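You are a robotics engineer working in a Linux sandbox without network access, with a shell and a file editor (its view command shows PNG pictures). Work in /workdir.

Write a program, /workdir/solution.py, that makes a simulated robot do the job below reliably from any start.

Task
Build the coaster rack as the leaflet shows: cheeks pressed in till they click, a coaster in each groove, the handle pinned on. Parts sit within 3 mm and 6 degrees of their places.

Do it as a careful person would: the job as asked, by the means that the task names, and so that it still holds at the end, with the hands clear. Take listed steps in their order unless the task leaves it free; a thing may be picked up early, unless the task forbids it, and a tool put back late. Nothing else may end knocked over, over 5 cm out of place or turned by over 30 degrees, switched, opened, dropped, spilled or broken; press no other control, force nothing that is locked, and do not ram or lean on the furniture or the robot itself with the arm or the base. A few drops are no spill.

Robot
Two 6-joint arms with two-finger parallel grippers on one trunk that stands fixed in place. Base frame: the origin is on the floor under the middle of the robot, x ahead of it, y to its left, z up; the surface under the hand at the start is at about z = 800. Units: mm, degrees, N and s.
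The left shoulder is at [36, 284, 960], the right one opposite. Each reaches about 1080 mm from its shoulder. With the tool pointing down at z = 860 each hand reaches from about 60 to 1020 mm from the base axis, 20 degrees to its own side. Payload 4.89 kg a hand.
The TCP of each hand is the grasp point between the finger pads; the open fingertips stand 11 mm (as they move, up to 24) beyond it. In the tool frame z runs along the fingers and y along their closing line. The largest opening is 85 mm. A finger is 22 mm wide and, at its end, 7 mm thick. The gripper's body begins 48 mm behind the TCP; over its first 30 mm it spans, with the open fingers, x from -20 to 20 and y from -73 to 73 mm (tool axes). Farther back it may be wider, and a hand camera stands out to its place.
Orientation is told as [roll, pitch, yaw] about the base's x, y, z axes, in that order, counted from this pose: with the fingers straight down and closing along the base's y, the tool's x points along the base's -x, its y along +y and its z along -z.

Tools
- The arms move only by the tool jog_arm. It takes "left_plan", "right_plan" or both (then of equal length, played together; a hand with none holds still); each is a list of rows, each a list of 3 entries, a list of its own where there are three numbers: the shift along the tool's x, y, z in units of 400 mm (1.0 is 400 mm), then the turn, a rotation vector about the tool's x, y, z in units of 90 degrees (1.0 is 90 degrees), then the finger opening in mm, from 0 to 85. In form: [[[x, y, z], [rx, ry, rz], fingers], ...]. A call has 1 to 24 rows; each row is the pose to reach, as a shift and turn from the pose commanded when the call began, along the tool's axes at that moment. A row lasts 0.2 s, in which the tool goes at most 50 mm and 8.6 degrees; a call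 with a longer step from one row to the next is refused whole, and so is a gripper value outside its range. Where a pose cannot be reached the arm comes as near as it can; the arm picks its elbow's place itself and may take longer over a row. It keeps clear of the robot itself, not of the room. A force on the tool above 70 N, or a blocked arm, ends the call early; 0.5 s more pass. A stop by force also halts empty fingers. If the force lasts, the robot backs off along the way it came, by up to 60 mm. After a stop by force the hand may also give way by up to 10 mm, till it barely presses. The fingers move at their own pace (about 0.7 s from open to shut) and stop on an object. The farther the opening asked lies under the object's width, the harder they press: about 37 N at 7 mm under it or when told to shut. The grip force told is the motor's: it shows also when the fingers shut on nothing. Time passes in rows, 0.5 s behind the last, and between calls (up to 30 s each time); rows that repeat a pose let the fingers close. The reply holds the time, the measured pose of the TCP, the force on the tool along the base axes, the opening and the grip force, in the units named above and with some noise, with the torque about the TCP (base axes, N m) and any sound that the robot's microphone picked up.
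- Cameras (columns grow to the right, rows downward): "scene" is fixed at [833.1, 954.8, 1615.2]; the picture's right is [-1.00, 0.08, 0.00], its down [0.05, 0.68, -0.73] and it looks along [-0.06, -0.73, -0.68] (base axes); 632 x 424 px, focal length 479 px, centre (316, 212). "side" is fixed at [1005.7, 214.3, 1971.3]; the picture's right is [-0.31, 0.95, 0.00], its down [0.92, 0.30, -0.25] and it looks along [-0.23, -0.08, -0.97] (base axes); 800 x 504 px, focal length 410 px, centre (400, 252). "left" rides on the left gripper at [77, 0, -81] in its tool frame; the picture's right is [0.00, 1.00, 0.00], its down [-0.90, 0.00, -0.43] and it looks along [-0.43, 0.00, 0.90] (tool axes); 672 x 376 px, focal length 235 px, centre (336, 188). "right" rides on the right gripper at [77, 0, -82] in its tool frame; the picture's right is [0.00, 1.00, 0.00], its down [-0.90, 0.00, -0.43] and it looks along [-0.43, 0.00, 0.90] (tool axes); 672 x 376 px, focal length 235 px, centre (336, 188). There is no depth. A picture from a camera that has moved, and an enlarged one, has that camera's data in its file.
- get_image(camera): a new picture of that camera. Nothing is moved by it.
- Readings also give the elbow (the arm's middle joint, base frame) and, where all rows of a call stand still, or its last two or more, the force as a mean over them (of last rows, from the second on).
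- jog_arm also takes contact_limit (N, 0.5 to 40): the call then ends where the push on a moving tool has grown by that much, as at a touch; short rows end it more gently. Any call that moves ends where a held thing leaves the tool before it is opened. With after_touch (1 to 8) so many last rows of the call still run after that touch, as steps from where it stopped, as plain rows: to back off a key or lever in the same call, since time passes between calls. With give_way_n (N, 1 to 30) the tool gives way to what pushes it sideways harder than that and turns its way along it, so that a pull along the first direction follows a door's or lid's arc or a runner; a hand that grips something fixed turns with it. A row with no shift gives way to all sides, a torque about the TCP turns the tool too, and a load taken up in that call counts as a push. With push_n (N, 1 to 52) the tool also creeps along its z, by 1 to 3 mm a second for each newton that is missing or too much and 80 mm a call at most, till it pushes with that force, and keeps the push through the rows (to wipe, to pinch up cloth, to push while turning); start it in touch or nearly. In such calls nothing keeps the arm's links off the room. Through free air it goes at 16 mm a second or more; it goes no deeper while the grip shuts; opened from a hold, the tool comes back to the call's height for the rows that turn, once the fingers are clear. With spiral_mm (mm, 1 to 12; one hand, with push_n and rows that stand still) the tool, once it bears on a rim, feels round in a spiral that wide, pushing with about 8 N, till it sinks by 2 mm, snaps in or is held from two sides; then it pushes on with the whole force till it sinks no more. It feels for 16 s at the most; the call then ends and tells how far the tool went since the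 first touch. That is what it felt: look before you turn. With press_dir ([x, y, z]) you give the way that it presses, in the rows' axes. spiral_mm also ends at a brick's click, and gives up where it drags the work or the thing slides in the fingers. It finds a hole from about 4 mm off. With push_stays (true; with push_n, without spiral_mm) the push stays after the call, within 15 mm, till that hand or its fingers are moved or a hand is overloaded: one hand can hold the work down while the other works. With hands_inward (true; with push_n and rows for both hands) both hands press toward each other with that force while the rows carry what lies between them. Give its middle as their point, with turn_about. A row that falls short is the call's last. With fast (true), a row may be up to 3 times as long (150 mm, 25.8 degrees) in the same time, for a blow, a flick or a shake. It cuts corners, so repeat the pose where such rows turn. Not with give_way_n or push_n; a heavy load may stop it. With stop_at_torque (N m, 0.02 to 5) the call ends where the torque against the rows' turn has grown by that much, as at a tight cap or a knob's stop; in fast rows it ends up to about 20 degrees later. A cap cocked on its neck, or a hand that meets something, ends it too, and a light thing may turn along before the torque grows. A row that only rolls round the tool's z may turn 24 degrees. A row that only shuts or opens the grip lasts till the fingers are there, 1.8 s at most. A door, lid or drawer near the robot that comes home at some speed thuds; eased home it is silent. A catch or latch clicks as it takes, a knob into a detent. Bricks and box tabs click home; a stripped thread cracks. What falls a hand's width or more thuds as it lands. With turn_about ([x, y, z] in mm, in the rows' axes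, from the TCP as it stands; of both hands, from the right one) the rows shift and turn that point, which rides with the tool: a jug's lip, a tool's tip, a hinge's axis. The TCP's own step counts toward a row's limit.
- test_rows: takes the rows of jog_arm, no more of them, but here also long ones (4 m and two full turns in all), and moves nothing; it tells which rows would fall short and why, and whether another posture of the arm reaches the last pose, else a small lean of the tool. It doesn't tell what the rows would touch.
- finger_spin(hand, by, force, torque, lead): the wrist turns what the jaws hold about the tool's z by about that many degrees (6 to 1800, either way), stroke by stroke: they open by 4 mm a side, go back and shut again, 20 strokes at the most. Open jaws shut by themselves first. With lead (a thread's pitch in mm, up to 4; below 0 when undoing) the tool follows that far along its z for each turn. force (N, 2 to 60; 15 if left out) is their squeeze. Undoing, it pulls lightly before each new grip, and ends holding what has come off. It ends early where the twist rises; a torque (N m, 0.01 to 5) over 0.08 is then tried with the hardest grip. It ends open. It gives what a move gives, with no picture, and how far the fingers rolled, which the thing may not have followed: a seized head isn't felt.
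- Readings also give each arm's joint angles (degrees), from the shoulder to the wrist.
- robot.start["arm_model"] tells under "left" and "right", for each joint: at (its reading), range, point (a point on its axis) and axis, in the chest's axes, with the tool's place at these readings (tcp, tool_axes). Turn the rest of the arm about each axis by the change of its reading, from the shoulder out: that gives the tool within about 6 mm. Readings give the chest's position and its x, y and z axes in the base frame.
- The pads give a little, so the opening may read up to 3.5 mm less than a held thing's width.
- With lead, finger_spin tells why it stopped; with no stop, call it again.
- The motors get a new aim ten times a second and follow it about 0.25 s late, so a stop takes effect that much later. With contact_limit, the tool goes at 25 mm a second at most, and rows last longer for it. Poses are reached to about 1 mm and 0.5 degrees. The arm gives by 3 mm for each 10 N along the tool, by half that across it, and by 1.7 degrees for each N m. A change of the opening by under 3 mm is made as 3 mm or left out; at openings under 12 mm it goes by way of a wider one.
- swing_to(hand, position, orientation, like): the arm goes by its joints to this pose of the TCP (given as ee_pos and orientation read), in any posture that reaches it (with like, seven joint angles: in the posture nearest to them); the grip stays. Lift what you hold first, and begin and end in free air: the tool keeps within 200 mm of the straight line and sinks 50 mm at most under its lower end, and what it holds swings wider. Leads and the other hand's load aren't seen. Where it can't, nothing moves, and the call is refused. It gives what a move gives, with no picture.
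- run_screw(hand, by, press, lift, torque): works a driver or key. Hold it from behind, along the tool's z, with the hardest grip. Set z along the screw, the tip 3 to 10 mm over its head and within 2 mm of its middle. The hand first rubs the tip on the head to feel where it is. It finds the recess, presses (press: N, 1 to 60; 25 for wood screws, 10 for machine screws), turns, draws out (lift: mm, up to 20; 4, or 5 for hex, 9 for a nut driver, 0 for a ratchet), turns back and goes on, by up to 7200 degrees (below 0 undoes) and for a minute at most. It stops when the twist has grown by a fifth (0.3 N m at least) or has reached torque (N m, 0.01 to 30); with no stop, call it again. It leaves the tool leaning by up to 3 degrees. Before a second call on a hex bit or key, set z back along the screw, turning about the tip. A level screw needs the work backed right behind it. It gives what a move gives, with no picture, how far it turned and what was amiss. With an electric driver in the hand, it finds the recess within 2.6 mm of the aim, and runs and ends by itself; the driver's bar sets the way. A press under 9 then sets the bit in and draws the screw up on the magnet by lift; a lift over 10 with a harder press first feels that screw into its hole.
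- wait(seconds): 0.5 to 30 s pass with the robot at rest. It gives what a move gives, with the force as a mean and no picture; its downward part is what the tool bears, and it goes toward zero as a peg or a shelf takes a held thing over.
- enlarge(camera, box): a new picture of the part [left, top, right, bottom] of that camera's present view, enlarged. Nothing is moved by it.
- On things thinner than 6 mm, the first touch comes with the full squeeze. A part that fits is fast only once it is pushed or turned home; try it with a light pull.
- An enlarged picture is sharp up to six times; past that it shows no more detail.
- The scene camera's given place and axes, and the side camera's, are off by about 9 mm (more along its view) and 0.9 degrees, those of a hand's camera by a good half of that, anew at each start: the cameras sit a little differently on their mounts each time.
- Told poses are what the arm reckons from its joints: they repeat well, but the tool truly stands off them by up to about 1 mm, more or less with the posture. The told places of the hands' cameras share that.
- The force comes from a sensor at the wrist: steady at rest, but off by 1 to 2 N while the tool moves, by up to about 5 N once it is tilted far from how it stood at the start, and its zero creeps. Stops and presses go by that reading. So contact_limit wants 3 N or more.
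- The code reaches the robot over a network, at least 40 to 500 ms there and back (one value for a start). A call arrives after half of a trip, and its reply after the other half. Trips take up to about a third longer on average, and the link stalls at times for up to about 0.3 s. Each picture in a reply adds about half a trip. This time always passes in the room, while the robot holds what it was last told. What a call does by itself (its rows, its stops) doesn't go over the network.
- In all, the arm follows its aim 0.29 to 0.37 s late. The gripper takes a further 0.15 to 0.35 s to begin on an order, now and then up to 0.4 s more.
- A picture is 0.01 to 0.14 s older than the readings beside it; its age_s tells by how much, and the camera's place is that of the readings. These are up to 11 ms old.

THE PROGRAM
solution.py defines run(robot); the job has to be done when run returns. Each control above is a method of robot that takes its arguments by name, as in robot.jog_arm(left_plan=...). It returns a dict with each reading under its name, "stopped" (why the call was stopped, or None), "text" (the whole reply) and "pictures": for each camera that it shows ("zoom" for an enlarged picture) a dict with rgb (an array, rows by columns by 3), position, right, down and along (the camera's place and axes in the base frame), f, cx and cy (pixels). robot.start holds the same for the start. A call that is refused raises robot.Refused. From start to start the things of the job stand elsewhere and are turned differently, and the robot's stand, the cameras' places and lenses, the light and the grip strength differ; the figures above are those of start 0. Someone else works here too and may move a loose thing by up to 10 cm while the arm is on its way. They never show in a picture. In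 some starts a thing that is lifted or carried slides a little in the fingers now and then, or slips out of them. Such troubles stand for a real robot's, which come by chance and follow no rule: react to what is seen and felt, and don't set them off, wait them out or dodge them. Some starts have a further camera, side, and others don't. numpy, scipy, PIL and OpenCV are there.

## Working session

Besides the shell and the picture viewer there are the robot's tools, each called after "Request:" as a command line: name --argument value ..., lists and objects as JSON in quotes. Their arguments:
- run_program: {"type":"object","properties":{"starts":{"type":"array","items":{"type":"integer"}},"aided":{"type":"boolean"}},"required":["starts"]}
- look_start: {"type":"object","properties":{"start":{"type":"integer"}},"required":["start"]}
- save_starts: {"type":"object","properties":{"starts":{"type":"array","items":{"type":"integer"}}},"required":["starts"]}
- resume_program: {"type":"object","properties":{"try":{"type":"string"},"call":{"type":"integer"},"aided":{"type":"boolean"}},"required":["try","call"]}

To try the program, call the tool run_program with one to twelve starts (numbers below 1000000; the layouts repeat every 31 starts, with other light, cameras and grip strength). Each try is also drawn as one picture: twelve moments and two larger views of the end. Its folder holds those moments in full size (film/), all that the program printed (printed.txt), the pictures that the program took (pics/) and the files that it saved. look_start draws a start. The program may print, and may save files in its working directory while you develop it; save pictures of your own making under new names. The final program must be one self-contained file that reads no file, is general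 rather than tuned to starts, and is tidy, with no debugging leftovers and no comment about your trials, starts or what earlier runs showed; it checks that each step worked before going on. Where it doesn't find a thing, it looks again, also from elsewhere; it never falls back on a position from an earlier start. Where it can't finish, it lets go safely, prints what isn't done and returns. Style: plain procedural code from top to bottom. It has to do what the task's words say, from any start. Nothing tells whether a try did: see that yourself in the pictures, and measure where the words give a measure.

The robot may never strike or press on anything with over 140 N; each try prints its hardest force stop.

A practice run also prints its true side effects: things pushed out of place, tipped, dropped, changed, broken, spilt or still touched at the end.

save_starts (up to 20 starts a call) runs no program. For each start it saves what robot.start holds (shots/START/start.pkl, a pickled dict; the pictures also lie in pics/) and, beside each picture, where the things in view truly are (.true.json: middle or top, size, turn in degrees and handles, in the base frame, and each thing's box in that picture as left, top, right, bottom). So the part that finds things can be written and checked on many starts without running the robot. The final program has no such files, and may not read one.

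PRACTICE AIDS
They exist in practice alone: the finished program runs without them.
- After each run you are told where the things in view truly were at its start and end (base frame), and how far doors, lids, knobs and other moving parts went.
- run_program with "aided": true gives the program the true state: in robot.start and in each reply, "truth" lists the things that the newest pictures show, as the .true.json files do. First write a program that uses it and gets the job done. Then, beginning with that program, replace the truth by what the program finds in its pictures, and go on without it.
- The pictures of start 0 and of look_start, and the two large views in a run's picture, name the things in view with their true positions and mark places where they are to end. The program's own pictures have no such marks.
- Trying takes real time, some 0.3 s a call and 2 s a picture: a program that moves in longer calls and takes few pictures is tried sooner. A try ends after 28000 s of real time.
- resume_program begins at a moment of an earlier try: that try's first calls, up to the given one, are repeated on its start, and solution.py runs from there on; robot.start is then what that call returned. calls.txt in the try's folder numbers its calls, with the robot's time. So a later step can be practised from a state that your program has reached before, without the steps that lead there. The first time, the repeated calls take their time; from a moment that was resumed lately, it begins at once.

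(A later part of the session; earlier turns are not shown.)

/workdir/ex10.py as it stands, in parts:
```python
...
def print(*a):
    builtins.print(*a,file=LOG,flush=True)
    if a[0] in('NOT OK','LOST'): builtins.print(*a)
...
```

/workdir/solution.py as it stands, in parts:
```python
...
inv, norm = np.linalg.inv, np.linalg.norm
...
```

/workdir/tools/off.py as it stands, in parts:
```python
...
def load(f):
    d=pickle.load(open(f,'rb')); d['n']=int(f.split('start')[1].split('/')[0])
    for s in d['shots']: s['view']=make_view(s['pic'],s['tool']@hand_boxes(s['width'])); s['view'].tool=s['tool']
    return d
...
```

Request:
run_program --starts '[1243,1244,1245,1246,1247,1248,1249,1250,1251,1252,1253,1254]'

```text
start 1243: the program ran to its end; ended at 743 s after 426 calls; force stops 0; side effects: none; picture: runs/047_start1243/film.png
truly, at the start (base frame, mm): oiled coaster middle [395.0, 694.0, 859.0], turned -90.0 degrees; oiled coaster middle [395.0, 658.0, 859.0], turned -90.0 degrees; oiled coaster middle [395.0, 622.0, 859.0], turned -90.0 degrees; oiled coaster middle [395.0, 586.0, 859.0], turned -90.0 degrees; tusk pin middle [478.0, 228.0, 815.0], turned -166.0 degrees; tusk pin middle [501.0, 145.0, 807.0], turned 80.0 degrees; rack handle middle [506.0, 628.0, 812.0], turned -84.0 degrees; rack cheek middle [395.0, 269.0, 884.0], turned -90.0 degrees; rack cheek middle [395.0, 221.0, 884.0], turned -90.0 degrees; rack foot middle [367.0, 425.0, 819.0], turned -90.0 degrees; rack kit board middle [395.0, 425.0, 811.0], turned -90.0 degrees; pine blank middle [622.0, 547.0, 834.0], turned -88.0 degrees; clamp pad middle [577.0, 166.0, 830.0], slid to -0.0 (shut 0.0, open 30.0); pine blank middle [621.0, 547.0, 822.0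], turned -88.0 degrees; pine blank middle [622.0, 547.0, 810.0], turned -90.0 degrees; blue parts box middle [620.0, 605.0, 822.0], turned -90.0 degrees
truly, at the end (base frame, mm): oiled coaster middle [366.0, 440.0, 864.0], turned -90.0 degrees; oiled coaster middle [367.0, 410.0, 864.0], turned -90.0 degrees; oiled coaster middle [366.0, 471.0, 864.0], turned -90.0 degrees; oiled coaster middle [366.0, 380.0, 864.0], turned -90.0 degrees; tusk pin middle [367.0, 342.0, 945.0], turned -90.0 degrees; tusk pin middle [366.0, 511.0, 945.0], turned 90.0 degrees; rack handle middle [367.0, 426.0, 935.0], turned -90.0 degrees; rack cheek middle [367.0, 505.0, 890.0], turned -90.0 degrees; rack cheek middle [367.0, 347.0, 890.0], turned -90.0 degrees; rack foot middle [367.0, 426.0, 819.0], turned -90.0 degrees; press platen middle [701.0, 257.0, 946.0], slid to -0.0 (shut 0.0, open 70.0); rack kit board middle [395.0, 425.0, 811.0], turned -90.0 degrees; clamp pad middle [577.0, 166.0, 830.0], slid to -0.0 (shut 0.0, open 30.0); pine blank middle [622.0, 547.0, 834.0], turned -88.0 degrees; pine blank middle [621.0, 547.0, 822.0], turned -88.0 degrees; pine blank middle [622.0, 547.0, 810.0], turned -90.0 degrees
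truly, parts that move: clamp pad slides from 0 (shut) to 30 (open) mm: -0 at the start, -0 to -0 on the way, -0 at the end; press platen slides from 0 (shut) to 70 (open) mm: -0 at the start, -0 to -0 on the way, -0 at the end; fittings drawer slides from 0 (shut) to 340 (open) mm: 0 at the start, 0 to 0 on the way, 0 at the end; transfer pusher slides from 0 (shut) to 122 (open) mm: -0 at the start, -0 to -0 on the way, -0 at the end

start 1244: the program ran to its end; ended at 632 s after 380 calls; force stops 0; side effects: none; picture: runs/047_start1244/film.png
truly, at the start (base frame, mm): oiled coaster middle [947.0, 247.0, 859.0], turned -135.0 degrees; oiled coaster middle [921.0, 222.0, 859.0], turned -135.0 degrees; oiled coaster middle [896.0, 196.0, 859.0], turned -135.0 degrees; oiled coaster middle [870.0, 171.0, 859.0], turned -135.0 degrees; tusk pin middle [479.0, -44.0, 807.0], turned -107.0 degrees; tusk pin middle [641.0, -208.0, 811.0], turned -11.0 degrees; rack handle middle [812.0, -6.0, 822.0], turned -154.0 degrees; rack cheek middle [646.0, -54.0, 884.0], turned -135.0 degrees; rack cheek middle [612.0, -88.0, 884.0], turned -135.0 degrees; clamp pad middle [702.0, -255.0, 830.0], slid to -0.0 (shut 0.0, open 30.0); clear acrylic offcut middle [453.0, -387.0, 755.0], turned -153.0 degrees; short grey plastic strip middle [496.0, -451.0, 808.0], turned -135.0 degrees; cork scrap middle [580.0, -491.0, 879.0], turned -135.0 degrees; grey plastic plate middle [521.0, -478.0, 807.0], turned -135.0 degrees; black suction head middle [677.0, -458.0, 885.0], turned -135.0 degrees; cork scrap middle [593.0, -506.0, 879.0], turned -135.0 degrees
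truly, at the end (base frame, mm): oiled coaster middle [747.0, 87.0, 864.0], turned -135.0 degrees; oiled coaster middle [726.0, 66.0, 864.0], turned -135.0 degrees; oiled coaster middle [768.0, 108.0, 864.0], turned -135.0 degrees; oiled coaster middle [705.0, 44.0, 864.0], turned -135.0 degrees; tusk pin middle [677.0, 16.0, 945.0], turned -135.0 degrees; tusk pin middle [795.0, 136.0, 945.0], turned 45.0 degrees; rack handle middle [736.0, 76.0, 935.0], turned -135.0 degrees; rack cheek middle [792.0, 132.0, 890.0], turned -135.0 degrees; rack cheek middle [680.0, 20.0, 890.0], turned -135.0 degrees; rack foot middle [736.0, 76.0, 819.0], turned -135.0 degrees; rack kit board middle [757.0, 57.0, 811.0], turned -135.0 degrees; pine blank middle [1004.0, -17.0, 834.0], turned -133.0 degrees; pine blank middle [1003.0, -17.0, 822.0], turned -133.0 degrees; pine blank middle [1003.0, -17.0, 810.0], turned -135.0 degrees; blue parts box middle [1043.0, 25.0, 822.0], turned -135.0 degrees; pine blank middle [1082.0, 66.0, 834.0], turned -134.0 degrees
truly, parts that move: clamp pad slides from 0 (shut) to 30 (open) mm: -0 at the start, -0 to -0 on the way, -0 at the end; press platen slides from 0 (shut) to 70 (open) mm: -0 at the start, -0 to -0 on the way, -0 at the end; fittings drawer slides from 0 (shut) to 340 (open) mm: 0 at the start, 0 to 0 on the way, 0 at the end; transfer pusher slides from 0 (shut) to 122 (open) mm: -0 at the start, -0 to -0 on the way, -0 at the end; packing drawer slides from 0 (shut) to 340 (open) mm: 0 at the start, 0 to 0 on the way, 0 at the end

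start 1245: the program ran to its end; ended at 828 s after 448 calls; force stops 0; side effects: none; picture: runs/047_start1245/film.png
truly, at the start (base frame, mm): oiled coaster middle [445.0, 794.0, 859.0], turned -90.0 degrees; oiled coaster middle [445.0, 758.0, 859.0], turned -90.0 degrees; oiled coaster middle [445.0, 722.0, 859.0], turned -90.0 degrees; oiled coaster middle [445.0, 686.0, 859.0], turned -90.0 degrees; tusk pin middle [380.0, 293.0, 816.0], turned -139.0 degrees; tusk pin middle [451.0, 181.0, 807.0], turned 156.0 degrees; rack handle middle [509.0, 525.0, 822.0], turned -90.0 degrees; rack cheek middle [445.0, 369.0, 884.0], turned -90.0 degrees; rack cheek middle [445.0, 321.0, 884.0], turned -90.0 degrees; cork scrap middle [708.0, 12.0, 879.0], turned -90.0 degrees; short grey plastic strip middle [620.0, -18.0, 808.0], turned -90.0 degrees; cork scrap middle [728.0, 11.0, 879.0], turned -90.0 degrees; long grey plastic bar middle [620.0, -81.0, 809.0], turned -90.0 degrees; clear acrylic offcut middle [544.0, -4.0, 755.0], turned -108.0 degrees; grey plastic plate middle [656.0, -20.0, 807.0], turned -90.0 degrees; black suction head middle [753.0, 105.0, 885.0], turned -90.0 degrees
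truly, at the end (base frame, mm): oiled coaster middle [418.0, 539.0, 864.0], turned -90.0 degrees; oiled coaster middle [417.0, 510.0, 864.0], turned -90.0 degrees; oiled coaster middle [417.0, 569.0, 864.0], turned -90.0 degrees; oiled coaster middle [418.0, 479.0, 864.0], turned -90.0 degrees; tusk pin middle [417.0, 439.0, 945.0], turned -90.0 degrees; tusk pin middle [418.0, 608.0, 945.0], turned 90.0 degrees; rack handle middle [417.0, 524.0, 935.0], turned -90.0 degrees; rack cheek middle [417.0, 603.0, 890.0], turned -90.0 degrees; rack cheek middle [417.0, 445.0, 890.0], turned -90.0 degrees; rack foot middle [417.0, 524.0, 819.0], turned -90.0 degrees; rack kit board middle [445.0, 525.0, 811.0], turned -90.0 degrees; pine blank middle [672.0, 647.0, 834.0], turned -88.0 degrees; pine blank middle [671.0, 647.0, 822.0], turned -88.0 degrees; pine blank middle [672.0, 647.0, 810.0], turned -90.0 degrees; blue parts box middle [670.0, 705.0, 822.0], turned -90.0 degrees; pine blank middle [669.0, 762.0, 834.0], turned -89.0 degrees
truly, parts that move: press platen slides from 0 (shut) to 70 (open) mm: -0 at the start, -0 to -0 on the way, -0 at the end; clamp pad slides from 0 (shut) to 30 (open) mm: -0 at the start, -0 to -0 on the way, -0 at the end; fittings drawer slides from 0 (shut) to 340 (open) mm: 0 at the start, 0 to 0 on the way, 0 at the end; packing drawer slides from 0 (shut) to 340 (open) mm: 0 at the start, 0 to 0 on the way, 0 at the end; transfer pusher slides from 0 (shut) to 122 (open) mm: -0 at the start, -0 to -0 on the way, -0 at the end

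start 1246: the program ran to its end; ended at 801 s after 426 calls; force stops 0; side effects: none; picture: runs/047_start1246/film.png
truly, at the start (base frame, mm): oiled coaster middle [911.0, 141.0, 859.0], turned -135.0 degrees; oiled coaster middle [886.0, 115.0, 859.0], turned -135.0 degrees; oiled coaster middle [861.0, 90.0, 859.0], turned -135.0 degrees; oiled coaster middle [835.0, 65.0, 859.0], turned -135.0 degrees; tusk pin middle [644.0, -209.0, 816.0], turned 24.0 degrees; tusk pin middle [514.0, -249.0, 816.0], turned 88.0 degrees; rack handle middle [767.0, -95.0, 822.0], turned -135.0 degrees; rack cheek middle [611.0, -160.0, 884.0], turned -135.0 degrees; rack cheek middle [577.0, -194.0, 884.0], turned -135.0 degrees; rack foot middle [701.0, -30.0, 819.0], turned -135.0 degrees; rack kit board middle [721.0, -49.0, 811.0], turned -135.0 degrees; clamp pad middle [667.0, -361.0, 830.0], slid to -0.0 (shut 0.0, open 30.0)
truly, at the end (base frame, mm): oiled coaster middle [713.0, -19.0, 864.0], turned -135.0 degrees; oiled coaster middle [691.0, -40.0, 864.0], turned -135.0 degrees; oiled coaster middle [733.0, 4.0, 864.0], turned -135.0 degrees; oiled coaster middle [671.0, -62.0, 864.0], turned -135.0 degrees; tusk pin middle [642.0, -89.0, 945.0], turned -135.0 degrees; tusk pin middle [762.0, 31.0, 945.0], turned 45.0 degrees; rack handle middle [702.0, -29.0, 935.0], turned -135.0 degrees; rack cheek middle [758.0, 26.0, 890.0], turned -135.0 degrees; rack cheek middle [646.0, -85.0, 890.0], turned -135.0 degrees; rack foot middle [702.0, -29.0, 819.0], turned -135.0 degrees; rack kit board middle [721.0, -49.0, 811.0], turned -135.0 degrees; press platen middle [819.0, -385.0, 946.0], slid to -0.0 (shut 0.0, open 70.0); clamp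 pad middle [667.0, -361.0, 830.0], slid to -0.0 (shut 0.0, open 30.0); pine blank middle [968.0, -123.0, 834.0], turned -133.0 degrees; pine blank middle [968.0, -123.0, 822.0], turned -133.0 degrees; pine blank middle [968.0, -123.0, 810.0], turned -135.0 degrees
truly, parts that move: clamp pad slides from 0 (shut) to 30 (open) mm: -0 at the start, -0 to -0 on the way, -0 at the end; press platen slides from 0 (shut) to 70 (open) mm: -0 at the start, -0 to -0 on the way, -0 at the end; fittings drawer slides from 0 (shut) to 340 (open) mm: 0 at the start, 0 to 0 on the way, 0 at the end; transfer pusher slides from 0 (shut) to 122 (open) mm: -0 at the start, -0 to -0 on the way, -0 at the end; packing drawer slides from 0 (shut) to 340 (open) mm: 0 at the start, 0 to 0 on the way, 0 at the end

start 1247: the program ran to its end; ended at 806 s after 408 calls; force stops 0; side effects: none; picture: runs/047_start1247/film.png
truly, at the start (base frame, mm): oiled coaster middle [876.0, 106.0, 859.0], turned -135.0 degrees; oiled coaster middle [851.0, 80.0, 859.0], turned -135.0 degrees; oiled coaster middle [825.0, 55.0, 859.0], turned -135.0 degrees; oiled coaster middle [800.0, 29.0, 859.0], turned -135.0 degrees; tusk pin middle [429.0, -241.0, 816.0], turned 117.0 degrees; tusk pin middle [489.0, -413.0, 807.0], turned 121.0 degrees; rack handle middle [741.0, -148.0, 822.0], turned 66.0 degrees; rack cheek middle [576.0, -195.0, 884.0], turned -135.0 degrees; rack cheek middle [542.0, -229.0, 884.0], turned -135.0 degrees; rack foot middle [666.0, -65.0, 819.0], turned -135.0 degrees; clamp pad middle [631.0, -397.0, 830.0], slid to -0.0 (shut 0.0, open 30.0); rack kit board middle [686.0, -85.0, 811.0], turned -135.0 degrees; clear acrylic offcut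 middle [382.0, -529.0, 755.0], turned -153.0 degrees; short grey plastic strip middle [426.0, -592.0, 808.0], turned -135.0 degrees; cork scrap middle [509.0, -633.0, 879.0], turned -135.0 degrees; black suction head middle [607.0, -600.0, 885.0], turned -135.0 degrees
truly, at the end (base frame, mm): oiled coaster middle [676.0, -55.0, 864.0], turned -135.0 degrees; oiled coaster middle [655.0, -76.0, 864.0], turned -135.0 degrees; oiled coaster middle [697.0, -33.0, 864.0], turned -135.0 degrees; oiled coaster middle [633.0, -97.0, 864.0], turned -135.0 degrees; tusk pin middle [605.0, -125.0, 945.0], turned -135.0 degrees; tusk pin middle [725.0, -5.0, 945.0], turned 46.0 degrees; rack handle middle [665.0, -66.0, 935.0], turned 45.0 degrees; rack cheek middle [721.0, -9.0, 890.0], turned -135.0 degrees; rack cheek middle [610.0, -121.0, 890.0], turned -135.0 degrees; rack foot middle [666.0, -65.0, 819.0], turned -135.0 degrees; rack kit board middle [686.0, -85.0, 811.0], turned -135.0 degrees; pine blank middle [933.0, -159.0, 834.0], turned -133.0 degrees; pine blank middle [932.0, -158.0, 822.0], turned -133.0 degrees; pine blank middle [1012.0, -75.0, 834.0], turned -134.0 degrees; blue parts box middle [972.0, -116.0, 822.0], turned -135.0 degrees; press platen middle [784.0, -420.0, 946.0], slid to -0.0 (shut 0.0, open 70.0)
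truly, parts that move: clamp pad slides from 0 (shut) to 30 (open) mm: -0 at the start, -0 to -0 on the way, -0 at the end; press platen slides from 0 (shut) to 70 (open) mm: -0 at the start, -0 to -0 on the way, -0 at the end; fittings drawer slides from 0 (shut) to 340 (open) mm: 0 at the start, 0 to 0 on the way, 0 at the end; transfer pusher slides from 0 (shut) to 122 (open) mm: -0 at the start, -0 to -0 on the way, -0 at the end; packing drawer slides from 0 (shut) to 340 (open) mm: 0 at the start, 0 to 0 on the way, 0 at the end

start 1248: the program ran to its end; ended at 703 s after 410 calls; force stops 0; side effects: none; picture: runs/047_start1248/film.png
truly, at the start (base frame, mm): oiled coaster middle [445.0, 694.0, 859.0], turned -90.0 degrees; oiled coaster middle [445.0, 658.0, 859.0], turned -90.0 degrees; oiled coaster middle [445.0, 622.0, 859.0], turned -90.0 degrees; oiled coaster middle [445.0, 586.0, 859.0], turned -90.0 degrees; tusk pin middle [526.0, 218.0, 815.0], turned -172.0 degrees; tusk pin middle [544.0, 153.0, 812.0], turned 34.0 degrees; rack handle middle [551.0, 367.0, 816.0], turned -105.0 degrees; rack cheek middle [445.0, 269.0, 884.0], turned -90.0 degrees; rack cheek middle [445.0, 221.0, 884.0], turned -90.0 degrees; clamp pad middle [627.0, 166.0, 830.0], slid to -0.0 (shut 0.0, open 30.0); cork scrap middle [707.0, -87.0, 879.0], turned -90.0 degrees; rack foot middle [417.0, 425.0, 819.0], turned -90.0 degrees; black suction head middle [753.0, 5.0, 885.0], turned -90.0 degrees; short grey plastic strip middle [620.0, -118.0, 808.0], turned -90.0 degrees; cork scrap middle [727.0, -89.0, 879.0], turned -90.0 degrees; rack kit board middle [445.0, 425.0, 811.0], turned -90.0 degrees
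truly, at the end (base frame, mm): oiled coaster middle [418.0, 441.0, 864.0], turned -90.0 degrees; oiled coaster middle [417.0, 410.0, 864.0], turned -90.0 degrees; oiled coaster middle [416.0, 470.0, 864.0], turned -90.0 degrees; oiled coaster middle [416.0, 381.0, 864.0], turned -90.0 degrees; tusk pin middle [417.0, 341.0, 945.0], turned -90.0 degrees; tusk pin middle [417.0, 511.0, 945.0], turned 90.0 degrees; rack handle middle [417.0, 426.0, 935.0], turned -90.0 degrees; rack cheek middle [417.0, 505.0, 890.0], turned -90.0 degrees; rack cheek middle [417.0, 347.0, 890.0], turned -90.0 degrees; rack foot middle [417.0, 426.0, 819.0], turned -90.0 degrees; press platen middle [751.0, 257.0, 946.0], slid to -0.0 (shut 0.0, open 70.0); rack kit board middle [445.0, 425.0, 811.0], turned -90.0 degrees; clamp pad middle [627.0, 166.0, 830.0], slid to -0.0 (shut 0.0, open 30.0); pine blank middle [672.0, 547.0, 834.0], turned -88.0 degrees; pine blank middle [671.0, 547.0, 822.0], turned -88.0 degrees; pine blank middle [672.0, 547.0, 810.0], turned -90.0 degrees
truly, parts that move: clamp pad slides from 0 (shut) to 30 (open) mm: -0 at the start, -0 to -0 on the way, -0 at the end; press platen slides from 0 (shut) to 70 (open) mm: -0 at the start, -0 to -0 on the way, -0 at the end; fittings drawer slides from 0 (shut) to 340 (open) mm: 0 at the start, 0 to 0 on the way, 0 at the end; transfer pusher slides from 0 (shut) to 122 (open) mm: -0 at the start, -0 to -0 on the way, -0 at the end

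start 1249: the program ran to its end; ended at 848 s after 445 calls; force stops 0; side effects: none; picture: runs/047_start1249/film.png
truly, at the start (base frame, mm): oiled coaster middle [947.0, 176.0, 859.0], turned -135.0 degrees; oiled coaster middle [921.0, 151.0, 859.0], turned -135.0 degrees; oiled coaster middle [896.0, 125.0, 859.0], turned -135.0 degrees; oiled coaster middle [870.0, 100.0, 859.0], turned -135.0 degrees; tusk pin middle [629.0, 7.0, 807.0], turned -125.0 degrees; tusk pin middle [527.0, -287.0, 807.0], turned 114.0 degrees; rack handle middle [802.0, -59.0, 822.0], turned -135.0 degrees; rack cheek middle [646.0, -124.0, 884.0], turned -135.0 degrees; rack cheek middle [612.0, -158.0, 884.0], turned -135.0 degrees; clamp pad middle [702.0, -326.0, 830.0], slid to -0.0 (shut 0.0, open 30.0); press platen middle [854.0, -349.0, 946.0], slid to -0.0 (shut 0.0, open 70.0); rack foot middle [737.0, 6.0, 819.0], turned -135.0 degrees; rack kit board middle [757.0, -14.0, 811.0], turned -135.0 degrees; black suction head middle [677.0, -529.0, 885.0], turned -135.0 degrees; grooved pine coaster middle [781.0, -448.0, 864.0], turned -135.0 degrees; clear acrylic offcut middle [453.0, -458.0, 755.0], turned -153.0 degrees
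truly, at the end (base frame, mm): oiled coaster middle [747.0, 16.0, 864.0], turned -135.0 degrees; oiled coaster middle [726.0, -5.0, 864.0], turned -135.0 degrees; oiled coaster middle [768.0, 37.0, 864.0], turned -135.0 degrees; oiled coaster middle [705.0, -27.0, 864.0], turned -135.0 degrees; tusk pin middle [676.0, -54.0, 945.0], turned -135.0 degrees; tusk pin middle [795.0, 65.0, 945.0], turned 45.0 degrees; rack handle middle [736.0, 5.0, 935.0], turned -135.0 degrees; rack cheek middle [792.0, 61.0, 890.0], turned -135.0 degrees; rack cheek middle [681.0, -51.0, 890.0], turned -135.0 degrees; rack foot middle [736.0, 5.0, 819.0], turned -135.0 degrees; rack kit board middle [757.0, -14.0, 811.0], turned -135.0 degrees; pine blank middle [1004.0, -88.0, 834.0], turned -133.0 degrees; pine blank middle [1003.0, -88.0, 822.0], turned -133.0 degrees; pine blank middle [1003.0, -88.0, 810.0], turned -135.0 degrees; pine blank middle [1082.0, -5.0, 834.0], turned -134.0 degrees; blue parts box middle [1043.0, -46.0, 822.0], turned -135.0 degrees
truly, parts that move: clamp pad slides from 0 (shut) to 30 (open) mm: -0 at the start, -0 to -0 on the way, -0 at the end; press platen slides from 0 (shut) to 70 (open) mm: -0 at the start, -0 to -0 on the way, -0 at the end; fittings drawer slides from 0 (shut) to 340 (open) mm: 0 at the start, 0 to 0 on the way, 0 at the end; transfer pusher slides from 0 (shut) to 122 (open) mm: -0 at the start, -0 to -0 on the way, -0 at the end; packing drawer slides from 0 (shut) to 340 (open) mm: 0 at the start, 0 to 0 on the way, 0 at the end

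start 1250: the program ran to its end; ended at 866 s after 464 calls; force stops 0; side effects: none; picture: runs/047_start1250/film.png
truly, at the start (base frame, mm): oiled coaster middle [445.0, 794.0, 859.0], turned -90.0 degrees; oiled coaster middle [445.0, 758.0, 859.0], turned -90.0 degrees; oiled coaster middle [445.0, 722.0, 859.0], turned -90.0 degrees; oiled coaster middle [445.0, 686.0, 859.0], turned -90.0 degrees; tusk pin middle [390.0, 288.0, 816.0], turned 168.0 degrees; tusk pin middle [545.0, 256.0, 812.0], turned 178.0 degrees; rack handle middle [509.0, 525.0, 822.0], turned -90.0 degrees; rack cheek middle [445.0, 369.0, 884.0], turned -90.0 degrees; rack cheek middle [445.0, 321.0, 884.0], turned -90.0 degrees; rack foot middle [417.0, 525.0, 819.0], turned -90.0 degrees; rack kit board middle [445.0, 525.0, 811.0], turned -90.0 degrees; short grey plastic strip middle [620.0, -18.0, 808.0], turned -90.0 degrees; pine blank middle [672.0, 647.0, 834.0], turned -88.0 degrees; clear acrylic offcut middle [544.0, -4.0, 755.0], turned -108.0 degrees; pine blank middle [671.0, 647.0, 822.0], turned -88.0 degrees; cork scrap middle [708.0, 12.0, 879.0], turned -90.0 degrees
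truly, at the end (base frame, mm): oiled coaster middle [417.0, 539.0, 864.0], turned -90.0 degrees; oiled coaster middle [417.0, 509.0, 864.0], turned -90.0 degrees; oiled coaster middle [417.0, 570.0, 864.0], turned -90.0 degrees; oiled coaster middle [418.0, 479.0, 864.0], turned -89.0 degrees; tusk pin middle [417.0, 439.0, 945.0], turned -90.0 degrees; tusk pin middle [417.0, 609.0, 945.0], turned 90.0 degrees; rack handle middle [417.0, 524.0, 935.0], turned -90.0 degrees; rack cheek middle [417.0, 603.0, 890.0], turned -90.0 degrees; rack cheek middle [417.0, 445.0, 890.0], turned -90.0 degrees; rack foot middle [417.0, 524.0, 819.0], turned -90.0 degrees; rack kit board middle [445.0, 525.0, 811.0], turned -90.0 degrees; pine blank middle [672.0, 647.0, 834.0], turned -88.0 degrees; pine blank middle [671.0, 647.0, 822.0], turned -88.0 degrees; pine blank middle [672.0, 647.0, 810.0], turned -90.0 degrees; blue parts box middle [670.0, 705.0, 822.0], turned -90.0 degrees; pine blank middle [669.0, 762.0, 834.0], turned -89.0 degrees
truly, parts that move: fittings drawer slides from 0 (shut) to 340 (open) mm: 0 at the start, 0 to 0 on the way, 0 at the end; press platen slides from 0 (shut) to 70 (open) mm: -0 at the start, -0 to -0 on the way, -0 at the end; clamp pad slides from 0 (shut) to 30 (open) mm: -0 at the start, -0 to -0 on the way, -0 at the end; transfer pusher slides from 0 (shut) to 122 (open) mm: -0 at the start, -0 to -0 on the way, -0 at the end; packing drawer slides from 0 (shut) to 340 (open) mm: 0 at the start, 0 to 0 on the way, 0 at the end

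start 1251: the program ran to its end; ended at 708 s after 420 calls; force stops 0; side effects: none; picture: runs/047_start1251/film.png
truly, at the start (base frame, mm): oiled coaster middle [445.0, 794.0, 859.0], turned -90.0 degrees; oiled coaster middle [445.0, 758.0, 859.0], turned -90.0 degrees; oiled coaster middle [445.0, 722.0, 859.0], turned -90.0 degrees; oiled coaster middle [445.0, 686.0, 859.0], turned -90.0 degrees; tusk pin middle [375.0, 374.0, 816.0], turned -3.0 degrees; tusk pin middle [524.0, 206.0, 811.0], turned 104.0 degrees; rack handle middle [505.0, 570.0, 822.0], turned 86.0 degrees; rack cheek middle [445.0, 369.0, 884.0], turned -90.0 degrees; rack cheek middle [445.0, 321.0, 884.0], turned -90.0 degrees; coaster rack leaflet middle [430.0, 1096.0, 933.0], turned -89.0 degrees; cork scrap middle [708.0, 12.0, 879.0], turned -90.0 degrees; short grey plastic strip middle [620.0, -18.0, 808.0], turned -90.0 degrees; cork scrap middle [728.0, 11.0, 879.0], turned -90.0 degrees; black suction head middle [753.0, 105.0, 885.0], turned -90.0 degrees; grey plastic plate middle [656.0, -20.0, 807.0], turned -90.0 degrees; long grey plastic bar middle [620.0, -81.0, 809.0], turned -90.0 degrees
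truly, at the end (base frame, mm): oiled coaster middle [417.0, 541.0, 864.0], turned -90.0 degrees; oiled coaster middle [416.0, 511.0, 864.0], turned -90.0 degrees; oiled coaster middle [416.0, 571.0, 864.0], turned -90.0 degrees; oiled coaster middle [416.0, 480.0, 864.0], turned -90.0 degrees; tusk pin middle [417.0, 441.0, 945.0], turned -90.0 degrees; tusk pin middle [417.0, 610.0, 945.0], turned 90.0 degrees; rack handle middle [417.0, 526.0, 935.0], turned 90.0 degrees; rack cheek middle [417.0, 605.0, 890.0], turned -90.0 degrees; rack cheek middle [417.0, 447.0, 890.0], turned -90.0 degrees; rack foot middle [417.0, 526.0, 819.0], turned -90.0 degrees; press platen middle [751.0, 357.0, 946.0], slid to -0.0 (shut 0.0, open 70.0); rack kit board middle [445.0, 525.0, 811.0], turned -90.0 degrees; clamp pad middle [627.0, 266.0, 830.0], slid to -0.0 (shut 0.0, open 30.0); pine blank middle [672.0, 647.0, 834.0], turned -88.0 degrees; pine blank middle [671.0, 647.0, 822.0], turned -88.0 degrees; pine blank middle [672.0, 647.0, 810.0], turned -90.0 degrees
truly, parts that move: tools drawer slides from 0 (shut) to 340 (open) mm: 0 at the start, 0 to 0 on the way, 0 at the end; press platen slides from 0 (shut) to 70 (open) mm: -0 at the start, -0 to -0 on the way, -0 at the end; clamp pad slides from 0 (shut) to 30 (open) mm: -0 at the start, -0 to -0 on the way, -0 at the end; fittings drawer slides from 0 (shut) to 340 (open) mm: 0 at the start, 0 to 0 on the way, 0 at the end; transfer pusher slides from 0 (shut) to 122 (open) mm: -0 at the start, -0 to -0 on the way, -0 at the end

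start 1252: the program ran to its end; ended at 761 s after 425 calls; force stops 0; side effects: none; picture: runs/047_start1252/film.png
truly, at the start (base frame, mm): oiled coaster middle [876.0, 176.0, 859.0], turned -135.0 degrees; oiled coaster middle [851.0, 151.0, 859.0], turned -135.0 degrees; oiled coaster middle [825.0, 125.0, 859.0], turned -135.0 degrees; oiled coaster middle [800.0, 100.0, 859.0], turned -135.0 degrees; tusk pin middle [442.0, -140.0, 815.0], turned -79.0 degrees; tusk pin middle [473.0, -302.0, 807.0], turned 76.0 degrees; rack handle middle [730.0, -33.0, 822.0], turned -140.0 degrees; rack cheek middle [576.0, -124.0, 884.0], turned -135.0 degrees; rack cheek middle [542.0, -158.0, 884.0], turned -135.0 degrees; clamp pad middle [631.0, -326.0, 830.0], slid to -0.0 (shut 0.0, open 30.0); rack foot middle [666.0, 6.0, 819.0], turned -135.0 degrees; rack kit board middle [686.0, -14.0, 811.0], turned -135.0 degrees; press platen middle [783.0, -349.0, 946.0], slid to -0.0 (shut 0.0, open 70.0); black suction head middle [607.0, -529.0, 885.0], turned -135.0 degrees
truly, at the end (base frame, mm): oiled coaster middle [676.0, 16.0, 864.0], turned -135.0 degrees; oiled coaster middle [655.0, -5.0, 864.0], turned -135.0 degrees; oiled coaster middle [697.0, 37.0, 864.0], turned -135.0 degrees; oiled coaster middle [633.0, -26.0, 864.0], turned -135.0 degrees; tusk pin middle [605.0, -55.0, 945.0], turned -135.0 degrees; tusk pin middle [725.0, 64.0, 945.0], turned 45.0 degrees; rack handle middle [665.0, 5.0, 935.0], turned -135.0 degrees; rack cheek middle [721.0, 61.0, 890.0], turned -135.0 degrees; rack cheek middle [609.0, -50.0, 890.0], turned -135.0 degrees; rack foot middle [665.0, 5.0, 819.0], turned -135.0 degrees; rack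 kit board middle [686.0, -14.0, 811.0], turned -135.0 degrees; pine blank middle [933.0, -88.0, 834.0], turned -133.0 degrees; pine blank middle [932.0, -88.0, 822.0], turned -133.0 degrees; pine blank middle [932.0, -88.0, 810.0], turned -135.0 degrees; pine blank middle [1012.0, -5.0, 834.0], turned -134.0 degrees; blue parts box middle [972.0, -46.0, 822.0], turned -135.0 degrees
truly, parts that move: clamp pad slides from 0 (shut) to 30 (open) mm: -0 at the start, -0 to -0 on the way, -0 at the end; press platen slides from 0 (shut) to 70 (open) mm: -0 at the start, -0 to -0 on the way, -0 at the end; fittings drawer slides from 0 (shut) to 340 (open) mm: 0 at the start, 0 to 0 on the way, 0 at the end; transfer pusher slides from 0 (shut) to 122 (open) mm: -0 at the start, -0 to -0 on the way, -0 at the end; packing drawer slides from 0 (shut) to 340 (open) mm: 0 at the start, 0 to 0 on the way, 0 at the end

start 1253: the program ran to its end; ended at 825 s after 478 calls; force stops 0; side effects: none; picture: runs/047_start1253/film.png
truly, at the start (base frame, mm): oiled coaster middle [911.0, 212.0, 859.0], turned -135.0 degrees; oiled coaster middle [886.0, 186.0, 859.0], turned -135.0 degrees; oiled coaster middle [861.0, 161.0, 859.0], turned -135.0 degrees; oiled coaster middle [835.0, 135.0, 859.0], turned -135.0 degrees; tusk pin middle [616.0, 45.0, 815.0], turned -108.0 degrees; tusk pin middle [495.0, -207.0, 811.0], turned 55.0 degrees; rack handle middle [735.0, -116.0, 814.0], turned 44.0 degrees; rack cheek middle [611.0, -89.0, 884.0], turned -135.0 degrees; rack cheek middle [577.0, -123.0, 884.0], turned -135.0 degrees; rack foot middle [701.0, 41.0, 819.0], turned -135.0 degrees; clamp pad middle [667.0, -291.0, 830.0], slid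 to -0.0 (shut 0.0, open 30.0); rack kit board middle [721.0, 21.0, 811.0], turned -135.0 degrees
truly, at the end (base frame, mm): oiled coaster middle [712.0, 52.0, 864.0], turned -135.0 degrees; oiled coaster middle [691.0, 31.0, 864.0], turned -135.0 degrees; oiled coaster middle [734.0, 73.0, 864.0], turned -135.0 degrees; oiled coaster middle [670.0, 10.0, 864.0], turned -135.0 degrees; tusk pin middle [762.0, 101.0, 945.0], turned 45.0 degrees; tusk pin middle [642.0, -18.0, 945.0], turned -135.0 degrees; rack handle middle [702.0, 42.0, 935.0], turned 45.0 degrees; rack cheek middle [758.0, 97.0, 890.0], turned -135.0 degrees; rack cheek middle [646.0, -15.0, 890.0], turned -135.0 degrees; rack foot middle [702.0, 41.0, 819.0], turned -135.0 degrees; press platen middle [819.0, -314.0, 946.0], slid to -0.0 (shut 0.0, open 70.0); rack kit board middle [721.0, 21.0, 811.0], turned -135.0 degrees; clamp pad middle [667.0, -291.0, 830.0], slid to -0.0 (shut 0.0, open 30.0); pine blank middle [968.0, -52.0, 834.0], turned -133.0 degrees; pine blank middle [968.0, -52.0, 822.0], turned -133.0 degrees; pine blank middle [968.0, -53.0, 810.0], turned -135.0 degrees
truly, parts that move: clamp pad slides from 0 (shut) to 30 (open) mm: -0 at the start, -0 to -0 on the way, -0 at the end; press platen slides from 0 (shut) to 70 (open) mm: -0 at the start, -0 to -0 on the way, -0 at the end; fittings drawer slides from 0 (shut) to 340 (open) mm: 0 at the start, 0 to 0 on the way, 0 at the end; transfer pusher slides from 0 (shut) to 122 (open) mm: -0 at the start, -0 to -0 on the way, -0 at the end; packing drawer slides from 0 (shut) to 340 (open) mm: 0 at the start, 0 to 0 on the way, 0 at the end

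start 1254: the program ran to its end; ended at 661 s after 425 calls; force stops 0; side effects: none; picture: runs/047_start1254/film.png
truly, at the start (base frame, mm): oiled coaster middle [947.0, 176.0, 859.0], turned -135.0 degrees; oiled coaster middle [921.0, 151.0, 859.0], turned -135.0 degrees; oiled coaster middle [896.0, 125.0, 859.0], turned -135.0 degrees; oiled coaster middle [870.0, 100.0, 859.0], turned -135.0 degrees; tusk pin middle [573.0, -40.0, 811.0], turned -66.0 degrees; tusk pin middle [622.0, -280.0, 815.0], turned -157.0 degrees; rack handle middle [802.0, -59.0, 822.0], turned -135.0 degrees; rack cheek middle [646.0, -124.0, 884.0], turned -135.0 degrees; rack cheek middle [612.0, -158.0, 884.0], turned -135.0 degrees; clamp pad middle [702.0, -326.0, 830.0], slid to -0.0 (shut 0.0, open 30.0); press platen middle [854.0, -349.0, 946.0], slid to -0.0 (shut 0.0, open 70.0); black suction head middle [677.0, -529.0, 885.0], turned -135.0 degrees; rack foot middle [737.0, 6.0, 819.0], turned -135.0 degrees
truly, at the end (base frame, mm): oiled coaster middle [746.0, 16.0, 864.0], turned -135.0 degrees; oiled coaster middle [726.0, -5.0, 864.0], turned -135.0 degrees; oiled coaster middle [768.0, 37.0, 864.0], turned -135.0 degrees; oiled coaster middle [704.0, -26.0, 864.0], turned -135.0 degrees; tusk pin middle [796.0, 65.0, 945.0], turned 45.0 degrees; tusk pin middle [676.0, -55.0, 945.0], turned -135.0 degrees; rack handle middle [736.0, 5.0, 935.0], turned -135.0 degrees; rack cheek middle [792.0, 61.0, 890.0], turned -135.0 degrees; rack cheek middle [680.0, -51.0, 890.0], turned -135.0 degrees; rack foot middle [736.0, 5.0, 819.0], turned -135.0 degrees; rack kit board middle [757.0, -14.0, 811.0], turned -135.0 degrees; pine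 blank middle [1004.0, -88.0, 834.0], turned -133.0 degrees; pine blank middle [1003.0, -88.0, 822.0], turned -133.0 degrees; blue parts box middle [1043.0, -46.0, 822.0], turned -135.0 degrees; pine blank middle [1082.0, -5.0, 834.0], turned -134.0 degrees; pine blank middle [1083.0, -6.0, 810.0], turned -133.0 degrees
truly, parts that move: clamp pad slides from 0 (shut) to 30 (open) mm: -0 at the start, -0 to -0 on the way, -0 at the end; press platen slides from 0 (shut) to 70 (open) mm: -0 at the start, -0 to -0 on the way, -0 at the end; fittings drawer slides from 0 (shut) to 340 (open) mm: 0 at the start, 0 to 0 on the way, 0 at the end; transfer pusher slides from 0 (shut) to 122 (open) mm: -0 at the start, -0 to -0 on the way, -0 at the end; packing drawer slides from 0 (shut) to 340 (open) mm: 0 at the start, 0 to 0 on the way, 0 at the end
```

```bash
cd /workdir && cp solution.py sol_047_final.py && ls runs/047_start1253 runs/047_start1253/pics | head -20; head -3 runs/047_start1253/calls.txt; wc -c runs/047_*/printed.txt | tail -1
python3 - <<'E'
import numpy as np
R={1243:(-90,[(366,440),(367,410),(366,471),(366,380)],[(367,342),(366,511)],(367,426),[(367,505),(367,347)],(367,426)),
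1244:(-135,[(747,87),(726,66),(768,108),(705,44)],[(677,16),(795,136)],(736,76),[(792,132),(680,20)],(736,76)),
1245:(-90,[(418,539),(417,510),(417,569),(418,479)],[(417,439),(418,608)],(417,524),[(417,603),(417,445)],(417,524)),
1246:(-135,[(713,-19),(691,-40),(733,4),(671,-62)],[(642,-89),(762,31)],(702,-29),[(758,26),(646,-85)],(702,-29)),
1247:(-135,[(676,-55),(655,-76),(697,-33),(633,-97)],[(605,-125),(725,-5)],(665,-66),[(721,-9),(610,-121)],(666,-65)),
1248:(-90,[(418,441),(417,410),(416,470),(416,381)],[(417,341),(417,511)],(417,426),[(417,505),(417,347)],(417,426)),
1249:(-135,[(747,16),(726,-5),(768,37),(705,-27)],[(676,-54),(795,65)],(736,5),[(792,61),(681,-51)],(736,5)),
1250:(-90,[(417,539),(417,509),(417,570),(418,479)],[(417,439),(417,609)],(417,524),[(417,603),(417,445)],(417,524)),
1251:(-90,[(417,541),(416,511),(416,571),(416,480)],[(417,441),(417,610)],(417,526),[(417,605),(417,447)],(417,526)),
1252:(-135,[(676,16),(655,-5),(697,37),(633,-26)],[(605,-55),(725,64)],(665,5),[(721,61),(609,-50)],(665,5)),
1253:(-135,[(712,52),(691,31),(734,73),(670,10)],[(762,101),(642,-18)],(702,42),[(758,97),(646,-15)],(702,41)),
1254:(-135,[(746,16),(726,-5),(768,37),(704,-26)],[(796,65),(676,-55)],(736,5),[(792,61),(680,-51)],(736,5))}
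for s,(yaw,co,pi,ha,ch,f) in R.items():
    a=np.array([np.cos(np.radians(yaw)),np.sin(np.radians(yaw))]); m=lambda ps,xs:max(min(np.linalg.norm(np.subtract(p,f)-x*a) for p in ps) for x in xs)
    print(s,'coasters %.1f pins %.1f handle %.1f cheeks %.1f'%(m(co,(-45,-15,15,45)),m(pi,(-84.5,84.5)),m([ha],(0,)),m(ch,(-79,79))))
E
```

```text
runs/047_start1253:
calls.txt
film
film.png
pics
printed.txt
solution.py

runs/047_start1253/pics:
000_left.json
000_left.png
000_right.json
000_right.png
000_scene.json
000_scene.png
000_side.json
000_side.png
003_scene.json
003_scene.png
004_side.json
1 3.1 s jog_arm
2 4.5 s jog_arm
3 4.7 s get_image
0 total
1243 coasters 1.4 pins 1.1 handle 0.0 cheeks 0.0
1244 coasters 0.9 pins 0.8 handle 0.0 cheeks 0.2
1245 coasters 1.0 pins 1.1 handle 0.0 cheeks 0.0
1246 coasters 1.4 pins 0.4 handle 0.0 cheeks 0.9
1247 coasters 1.2 pins 1.3 handle 1.4 cheeks 0.9
1248 coasters 1.4 pins 0.5 handle 0.0 cheeks 0.0
1249 coasters 0.9 pins 0.8 handle 0.0 cheeks 0.9
1250 coasters 1.0 pins 0.5 handle 0.0 cheeks 0.0
1251 coasters 1.4 pins 0.5 handle 0.0 cheeks 0.0
1252 coasters 0.9 pins 0.8 handle 0.0 cheeks 0.9
1253 coasters 0.8 pins 0.8 handle 1.0 cheeks 0.2
1254 coasters 0.9 pins 0.4 handle 0.0 cheeks 0.2
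```

View /workdir/runs/047_start1253/film.png

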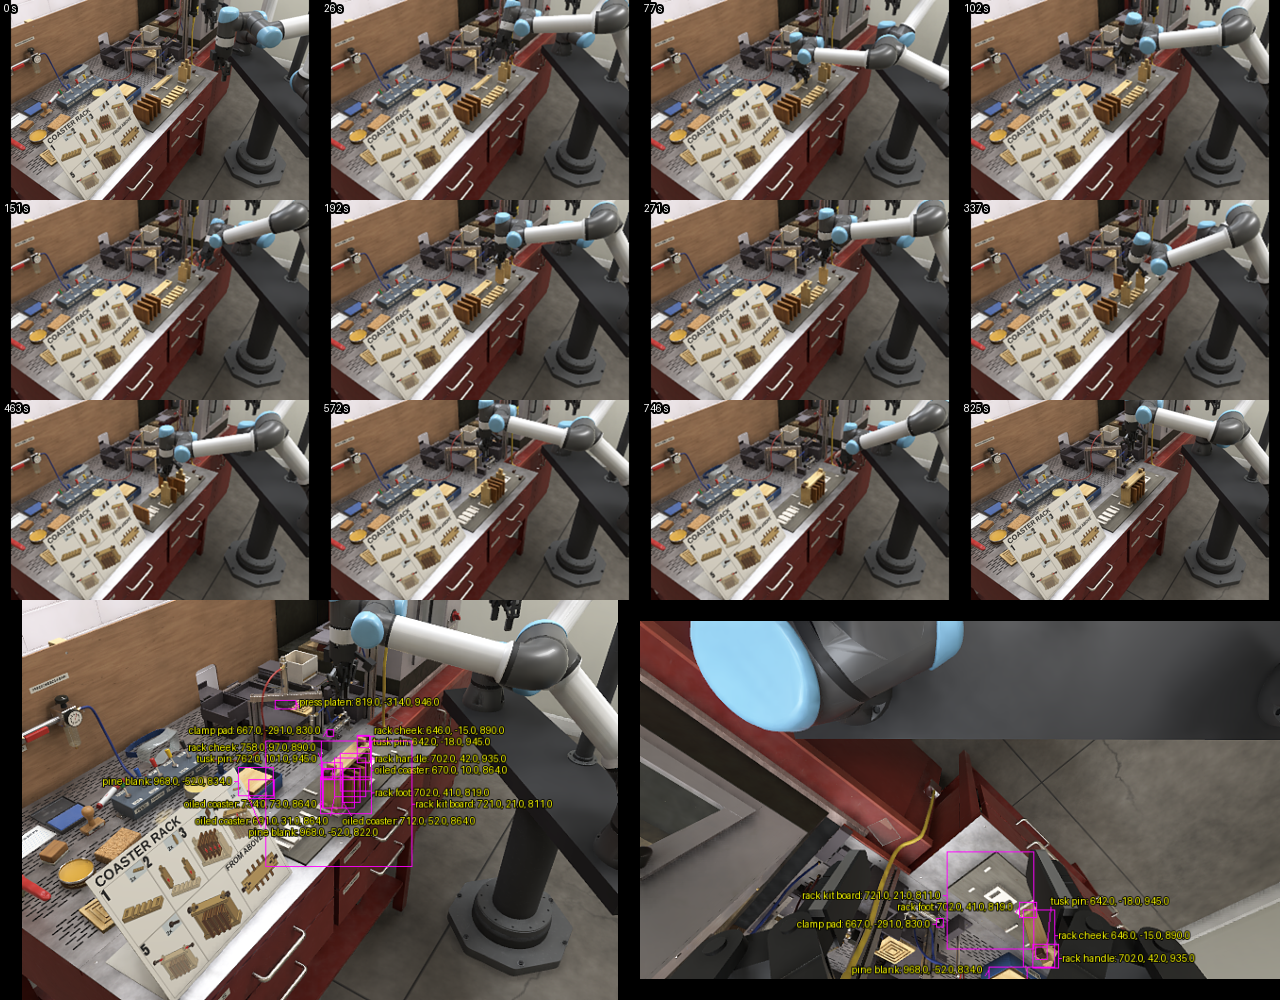

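```bash
cd /workdir && ls runs/047_start1253/pics | tail -4; cat runs/047_start1253/pics/$(ls runs/047_start1253/pics | grep json | tail -1); echo; cat > t30.py <<'E'
import json,glob,numpy as np
F={1243:(-90,367,425),1244:(-135,737,77),1245:(-90,417,525),1246:(-135,701,-30),1247:(-135,666,-65),1248:(-90,417,425),1249:(-135,737,6),1250:(-90,417,525),1251:(-90,417,525),1252:(-135,666,6),1253:(-135,701,41),1254:(-135,737,6)}
for s,(yaw,fx,fy) in F.items():
    c,n=np.cos(np.radians(yaw)),np.sin(np.radians(yaw)); R=np.array([[c,n,0],[-n,c,0],[0,0,1]]); out=[]
    for f in sorted(glob.glob(f'runs/047_start{s}/pics/*zoom*.json'))[3:]:
        j=json.load(open(f)); p=R@(np.array(j['position'])-[fx,fy,800])+[0,-28,0]
        out.append((f.split('/')[-1][:3],p.round().astype(int)))
    print(s,' '.join('%s:%d,%d,%d'%(k,*p) for k,p in out)) if s==1253 else print(s,len(out))
E
python3 t30.py
```

```text
524_zoom.json
524_zoom.png
526_zoom.json
526_zoom.png
{"position": [631.4, -34.9, 1154.1], "right": [0.7067, 0.7075, 0.0035], "down": [0.637, -0.6383, 0.4323], "along": [0.308, -0.3033, -0.9017], "f": 767.7, "cx": 267.3, "cy": 608.1, "age_s": 0.042}
1243 91
1244 77
1245 108
1246 83
1247 85
1248 86
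1249 106
1250 109
1251 87
1252 82
1253 030:137,-3,286 032:36,-4,287 035:118,-140,298 037:18,-140,298 040:360,-56,298 042:260,-56,298 045:11,120,167 050:9,122,111 056:-57,45,127 065:-51,-145,108 070:-35,-138,54 080:383,-144,94 092:157,-77,279 104:120,-63,246 114:121,-77,232 118:109,-65,241 120:98,-56,241 123:73,-57,241 126:49,-56,241 130:26,-56,241 133:2,-57,241 137:-30,-56,246 144:-79,-104,252 146:-78,-104,252 158:204,-78,278 165:204,-76,247 177:115,-100,260 180:112,-104,272 184:79,-104,272 194:-162,-153,201 201:-158,-129,168 207:-146,-101,173 210:-146,-85,173 212:-139,-70,173 216:-99,-58,172 225:10,-105,180 227:10,-121,180 232:45,-169,180 233:45,-169,180 237:43,-169,157 241:44,-170,213 244:-197,-152,201 254:-161,-91,168 256:-149,-76,168 267:-13,-76,173 275:-45,-172,174 279:-46,-171,152 283:-46,-172,206 286:-233,-77,233 292:-217,-77,200 296:-170,-73,200 299:-154,-57,200 306:-77,-2,206 311:-18,-2,205 313:-1,-18,205 316:3,-37,206 319:2,-53,206 324:14,-105,207 330:15,-104,243 333:-269,-164,192 346:-166,-61,145 353:-83,-60,164 360:-15,-80,164 368:-15,-181,165 372:-14,-181,143 376:-14,-180,197 379:91,7,313 381:0,-23,313 383:90,-53,313 385:45,-173,216 395:91,6,312 397:0,-23,313 399:90,-54,313 401:1,7,313 403:-90,-23,312 405:0,-53,313 407:61,6,313 409:-30,-23,312 411:60,-54,313 413:30,7,313 415:-59,-23,313 417:31,-53,313 420:70,14,298 422:-30,-35,288 424:152,70,169 430:133,36,238 432:132,-24,270 434:132,-28,269 441:132,-28,283 443:307,-131,297 445:207,-131,298 447:313,-74,178 460:-94,21,156 462:-98,-20,181 465:-93,-27,258 471:-53,-28,317 473:361,-56,298 475:260,-56,298 477:389,13,162 484:395,-58,120 490:93,-27,259 496:49,-27,312 500:89,5,313 502:0,-23,314 504:90,-53,313 506:0,6,313 508:-90,-24,312 510:0,-54,313 512:60,5,312 514:-30,-23,313 516:60,-53,313 518:30,6,312 520:-59,-23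,314 522:29,-53,313 524:-103,-59,347 526:103,-24,354
1254 109
```

```bash
cd /workdir && cat >> t30.py <<'E'
    pairs=[(a[0],a[1].tolist()) for a,b in zip(out,out[1:]) if int(b[0])-int(a[0])==2 and 275<a[1][2]<400 and 275<b[1][2]<400 and np.linalg.norm(a[1]-b[1])>84 and not (305<a[1][2]<320 and 305<b[1][2]<320 and abs(a[1][0])<100) and not (a[1][2]>340 and b[1][2]>340 and abs(a[1][0])<115 and abs(b[1][0])<115) and not (305<a[1][2]<320 and abs(a[1][0])<100 and b[1][2]>335)]
    print('   close looks:',' '.join('%s@%d,%d,%d'%(k,*p) for k,p in pairs), '| wide',len(glob.glob(f'runs/047_start{s}/pics/*left*.json')))
E
sed -i 's/^    print(s,. ..join.*$/    print(s,end="")/' t30.py; python3 t30.py
```

```text
1243   close looks: 040@317,50,299 045@249,19,298 365@28,-54,313 390@53,-30,295 392@318,53,297 421@-31,-30,308 423@250,16,298 | wide 9
1244   close looks: 031@59,-24,288 036@327,-177,299 041@314,9,288 310@-87,-61,305 326@57,-21,288 346@-112,-29,290 348@329,-177,299 370@31,-29,308 372@313,9,288 398@-12,-29,294 | wide 9
1245   close looks: 033@47,1,298 038@291,-129,297 043@389,-62,297 388@32,-55,312 390@92,12,298 413@290,-130,297 435@31,-30,303 437@390,-61,296 | wide 9
1246   close looks: 031@53,-46,287 036@333,-66,297 041@213,-41,286 331@91,-29,305 333@1,-59,305 335@90,-53,312 337@0,-28,305 339@-90,-58,304 353@1,-29,304 355@-89,-59,304 362@-29,-59,304 366@30,-29,305 368@-59,-60,305 372@11,-36,287 391@-113,-28,282 425@208,-41,287 449@90,-29,304 451@1,-59,305 453@90,-53,312 455@1,-29,304 462@61,-28,305 464@-29,-59,304 468@30,-29,305 470@-59,-59,305 | wide 9
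1247   close looks: 032@58,-20,288 037@341,-137,299 319@91,-31,305 321@1,-61,305 323@91,-54,313 325@1,-31,305 331@61,-30,306 338@31,-30,305 340@-58,-60,305 344@58,-23,287 368@340,-137,296 429@-203,-31,287 431@91,-31,306 433@1,-61,305 435@92,-55,312 437@2,-30,305 444@61,-31,306 446@-29,-60,305 450@32,-30,305 452@-59,-60,305 | wide 9
1248   close looks: 031@110,49,298 036@318,54,298 041@262,19,298 347@31,-53,313 349@109,53,298 372@-76,-29,292 374@317,54,299 403@-13,-27,295 405@261,15,299 | wide 9
1249   close looks: 033@46,-48,289 038@135,-160,299 043@400,-87,289 388@90,-37,289 414@282,-131,300 434@47,-30,313 436@401,-86,287 | wide 9
1250   close looks: 032@52,1,298 037@285,-122,298 042@321,35,298 395@10,14,298 419@285,-122,299 441@51,-30,314 443@319,32,297 470@-200,-31,286 | wide 9
1251   close looks: 031@-1,7,297 041@203,-117,297 132@201,-116,297 365@7,2,297 417@-43,-28,308 419@225,-132,297 | wide 9
1252   close looks: 030@27,-13,299 035@317,-130,298 040@393,-60,288 372@10,13,298 394@315,-132,299 415@48,-29,314 417@394,-59,287 | wide 9
1253   close looks: 030@137,-3,286 035@118,-140,298 040@360,-56,298 420@70,14,298 441@132,-28,283 443@307,-131,297 471@-53,-28,317 473@361,-56,298 | wide 9
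1254   close looks: 031@52,-47,286 036@345,-13,287 041@203,-157,296 342@92,-29,305 344@1,-60,304 346@91,-54,312 348@1,-30,304 350@-88,-60,304 354@61,-29,304 356@-29,-60,304 361@32,-29,304 363@-58,-60,304 367@91,-37,287 392@345,-16,287 413@52,-29,312 415@203,-157,296 442@-31,-28,302 444@92,-30,305 446@1,-60,305 448@92,-54,311 453@-88,-60,304 457@62,-29,304 459@-28,-59,304 463@32,-30,304 465@-58,-60,304 | wide 9
```

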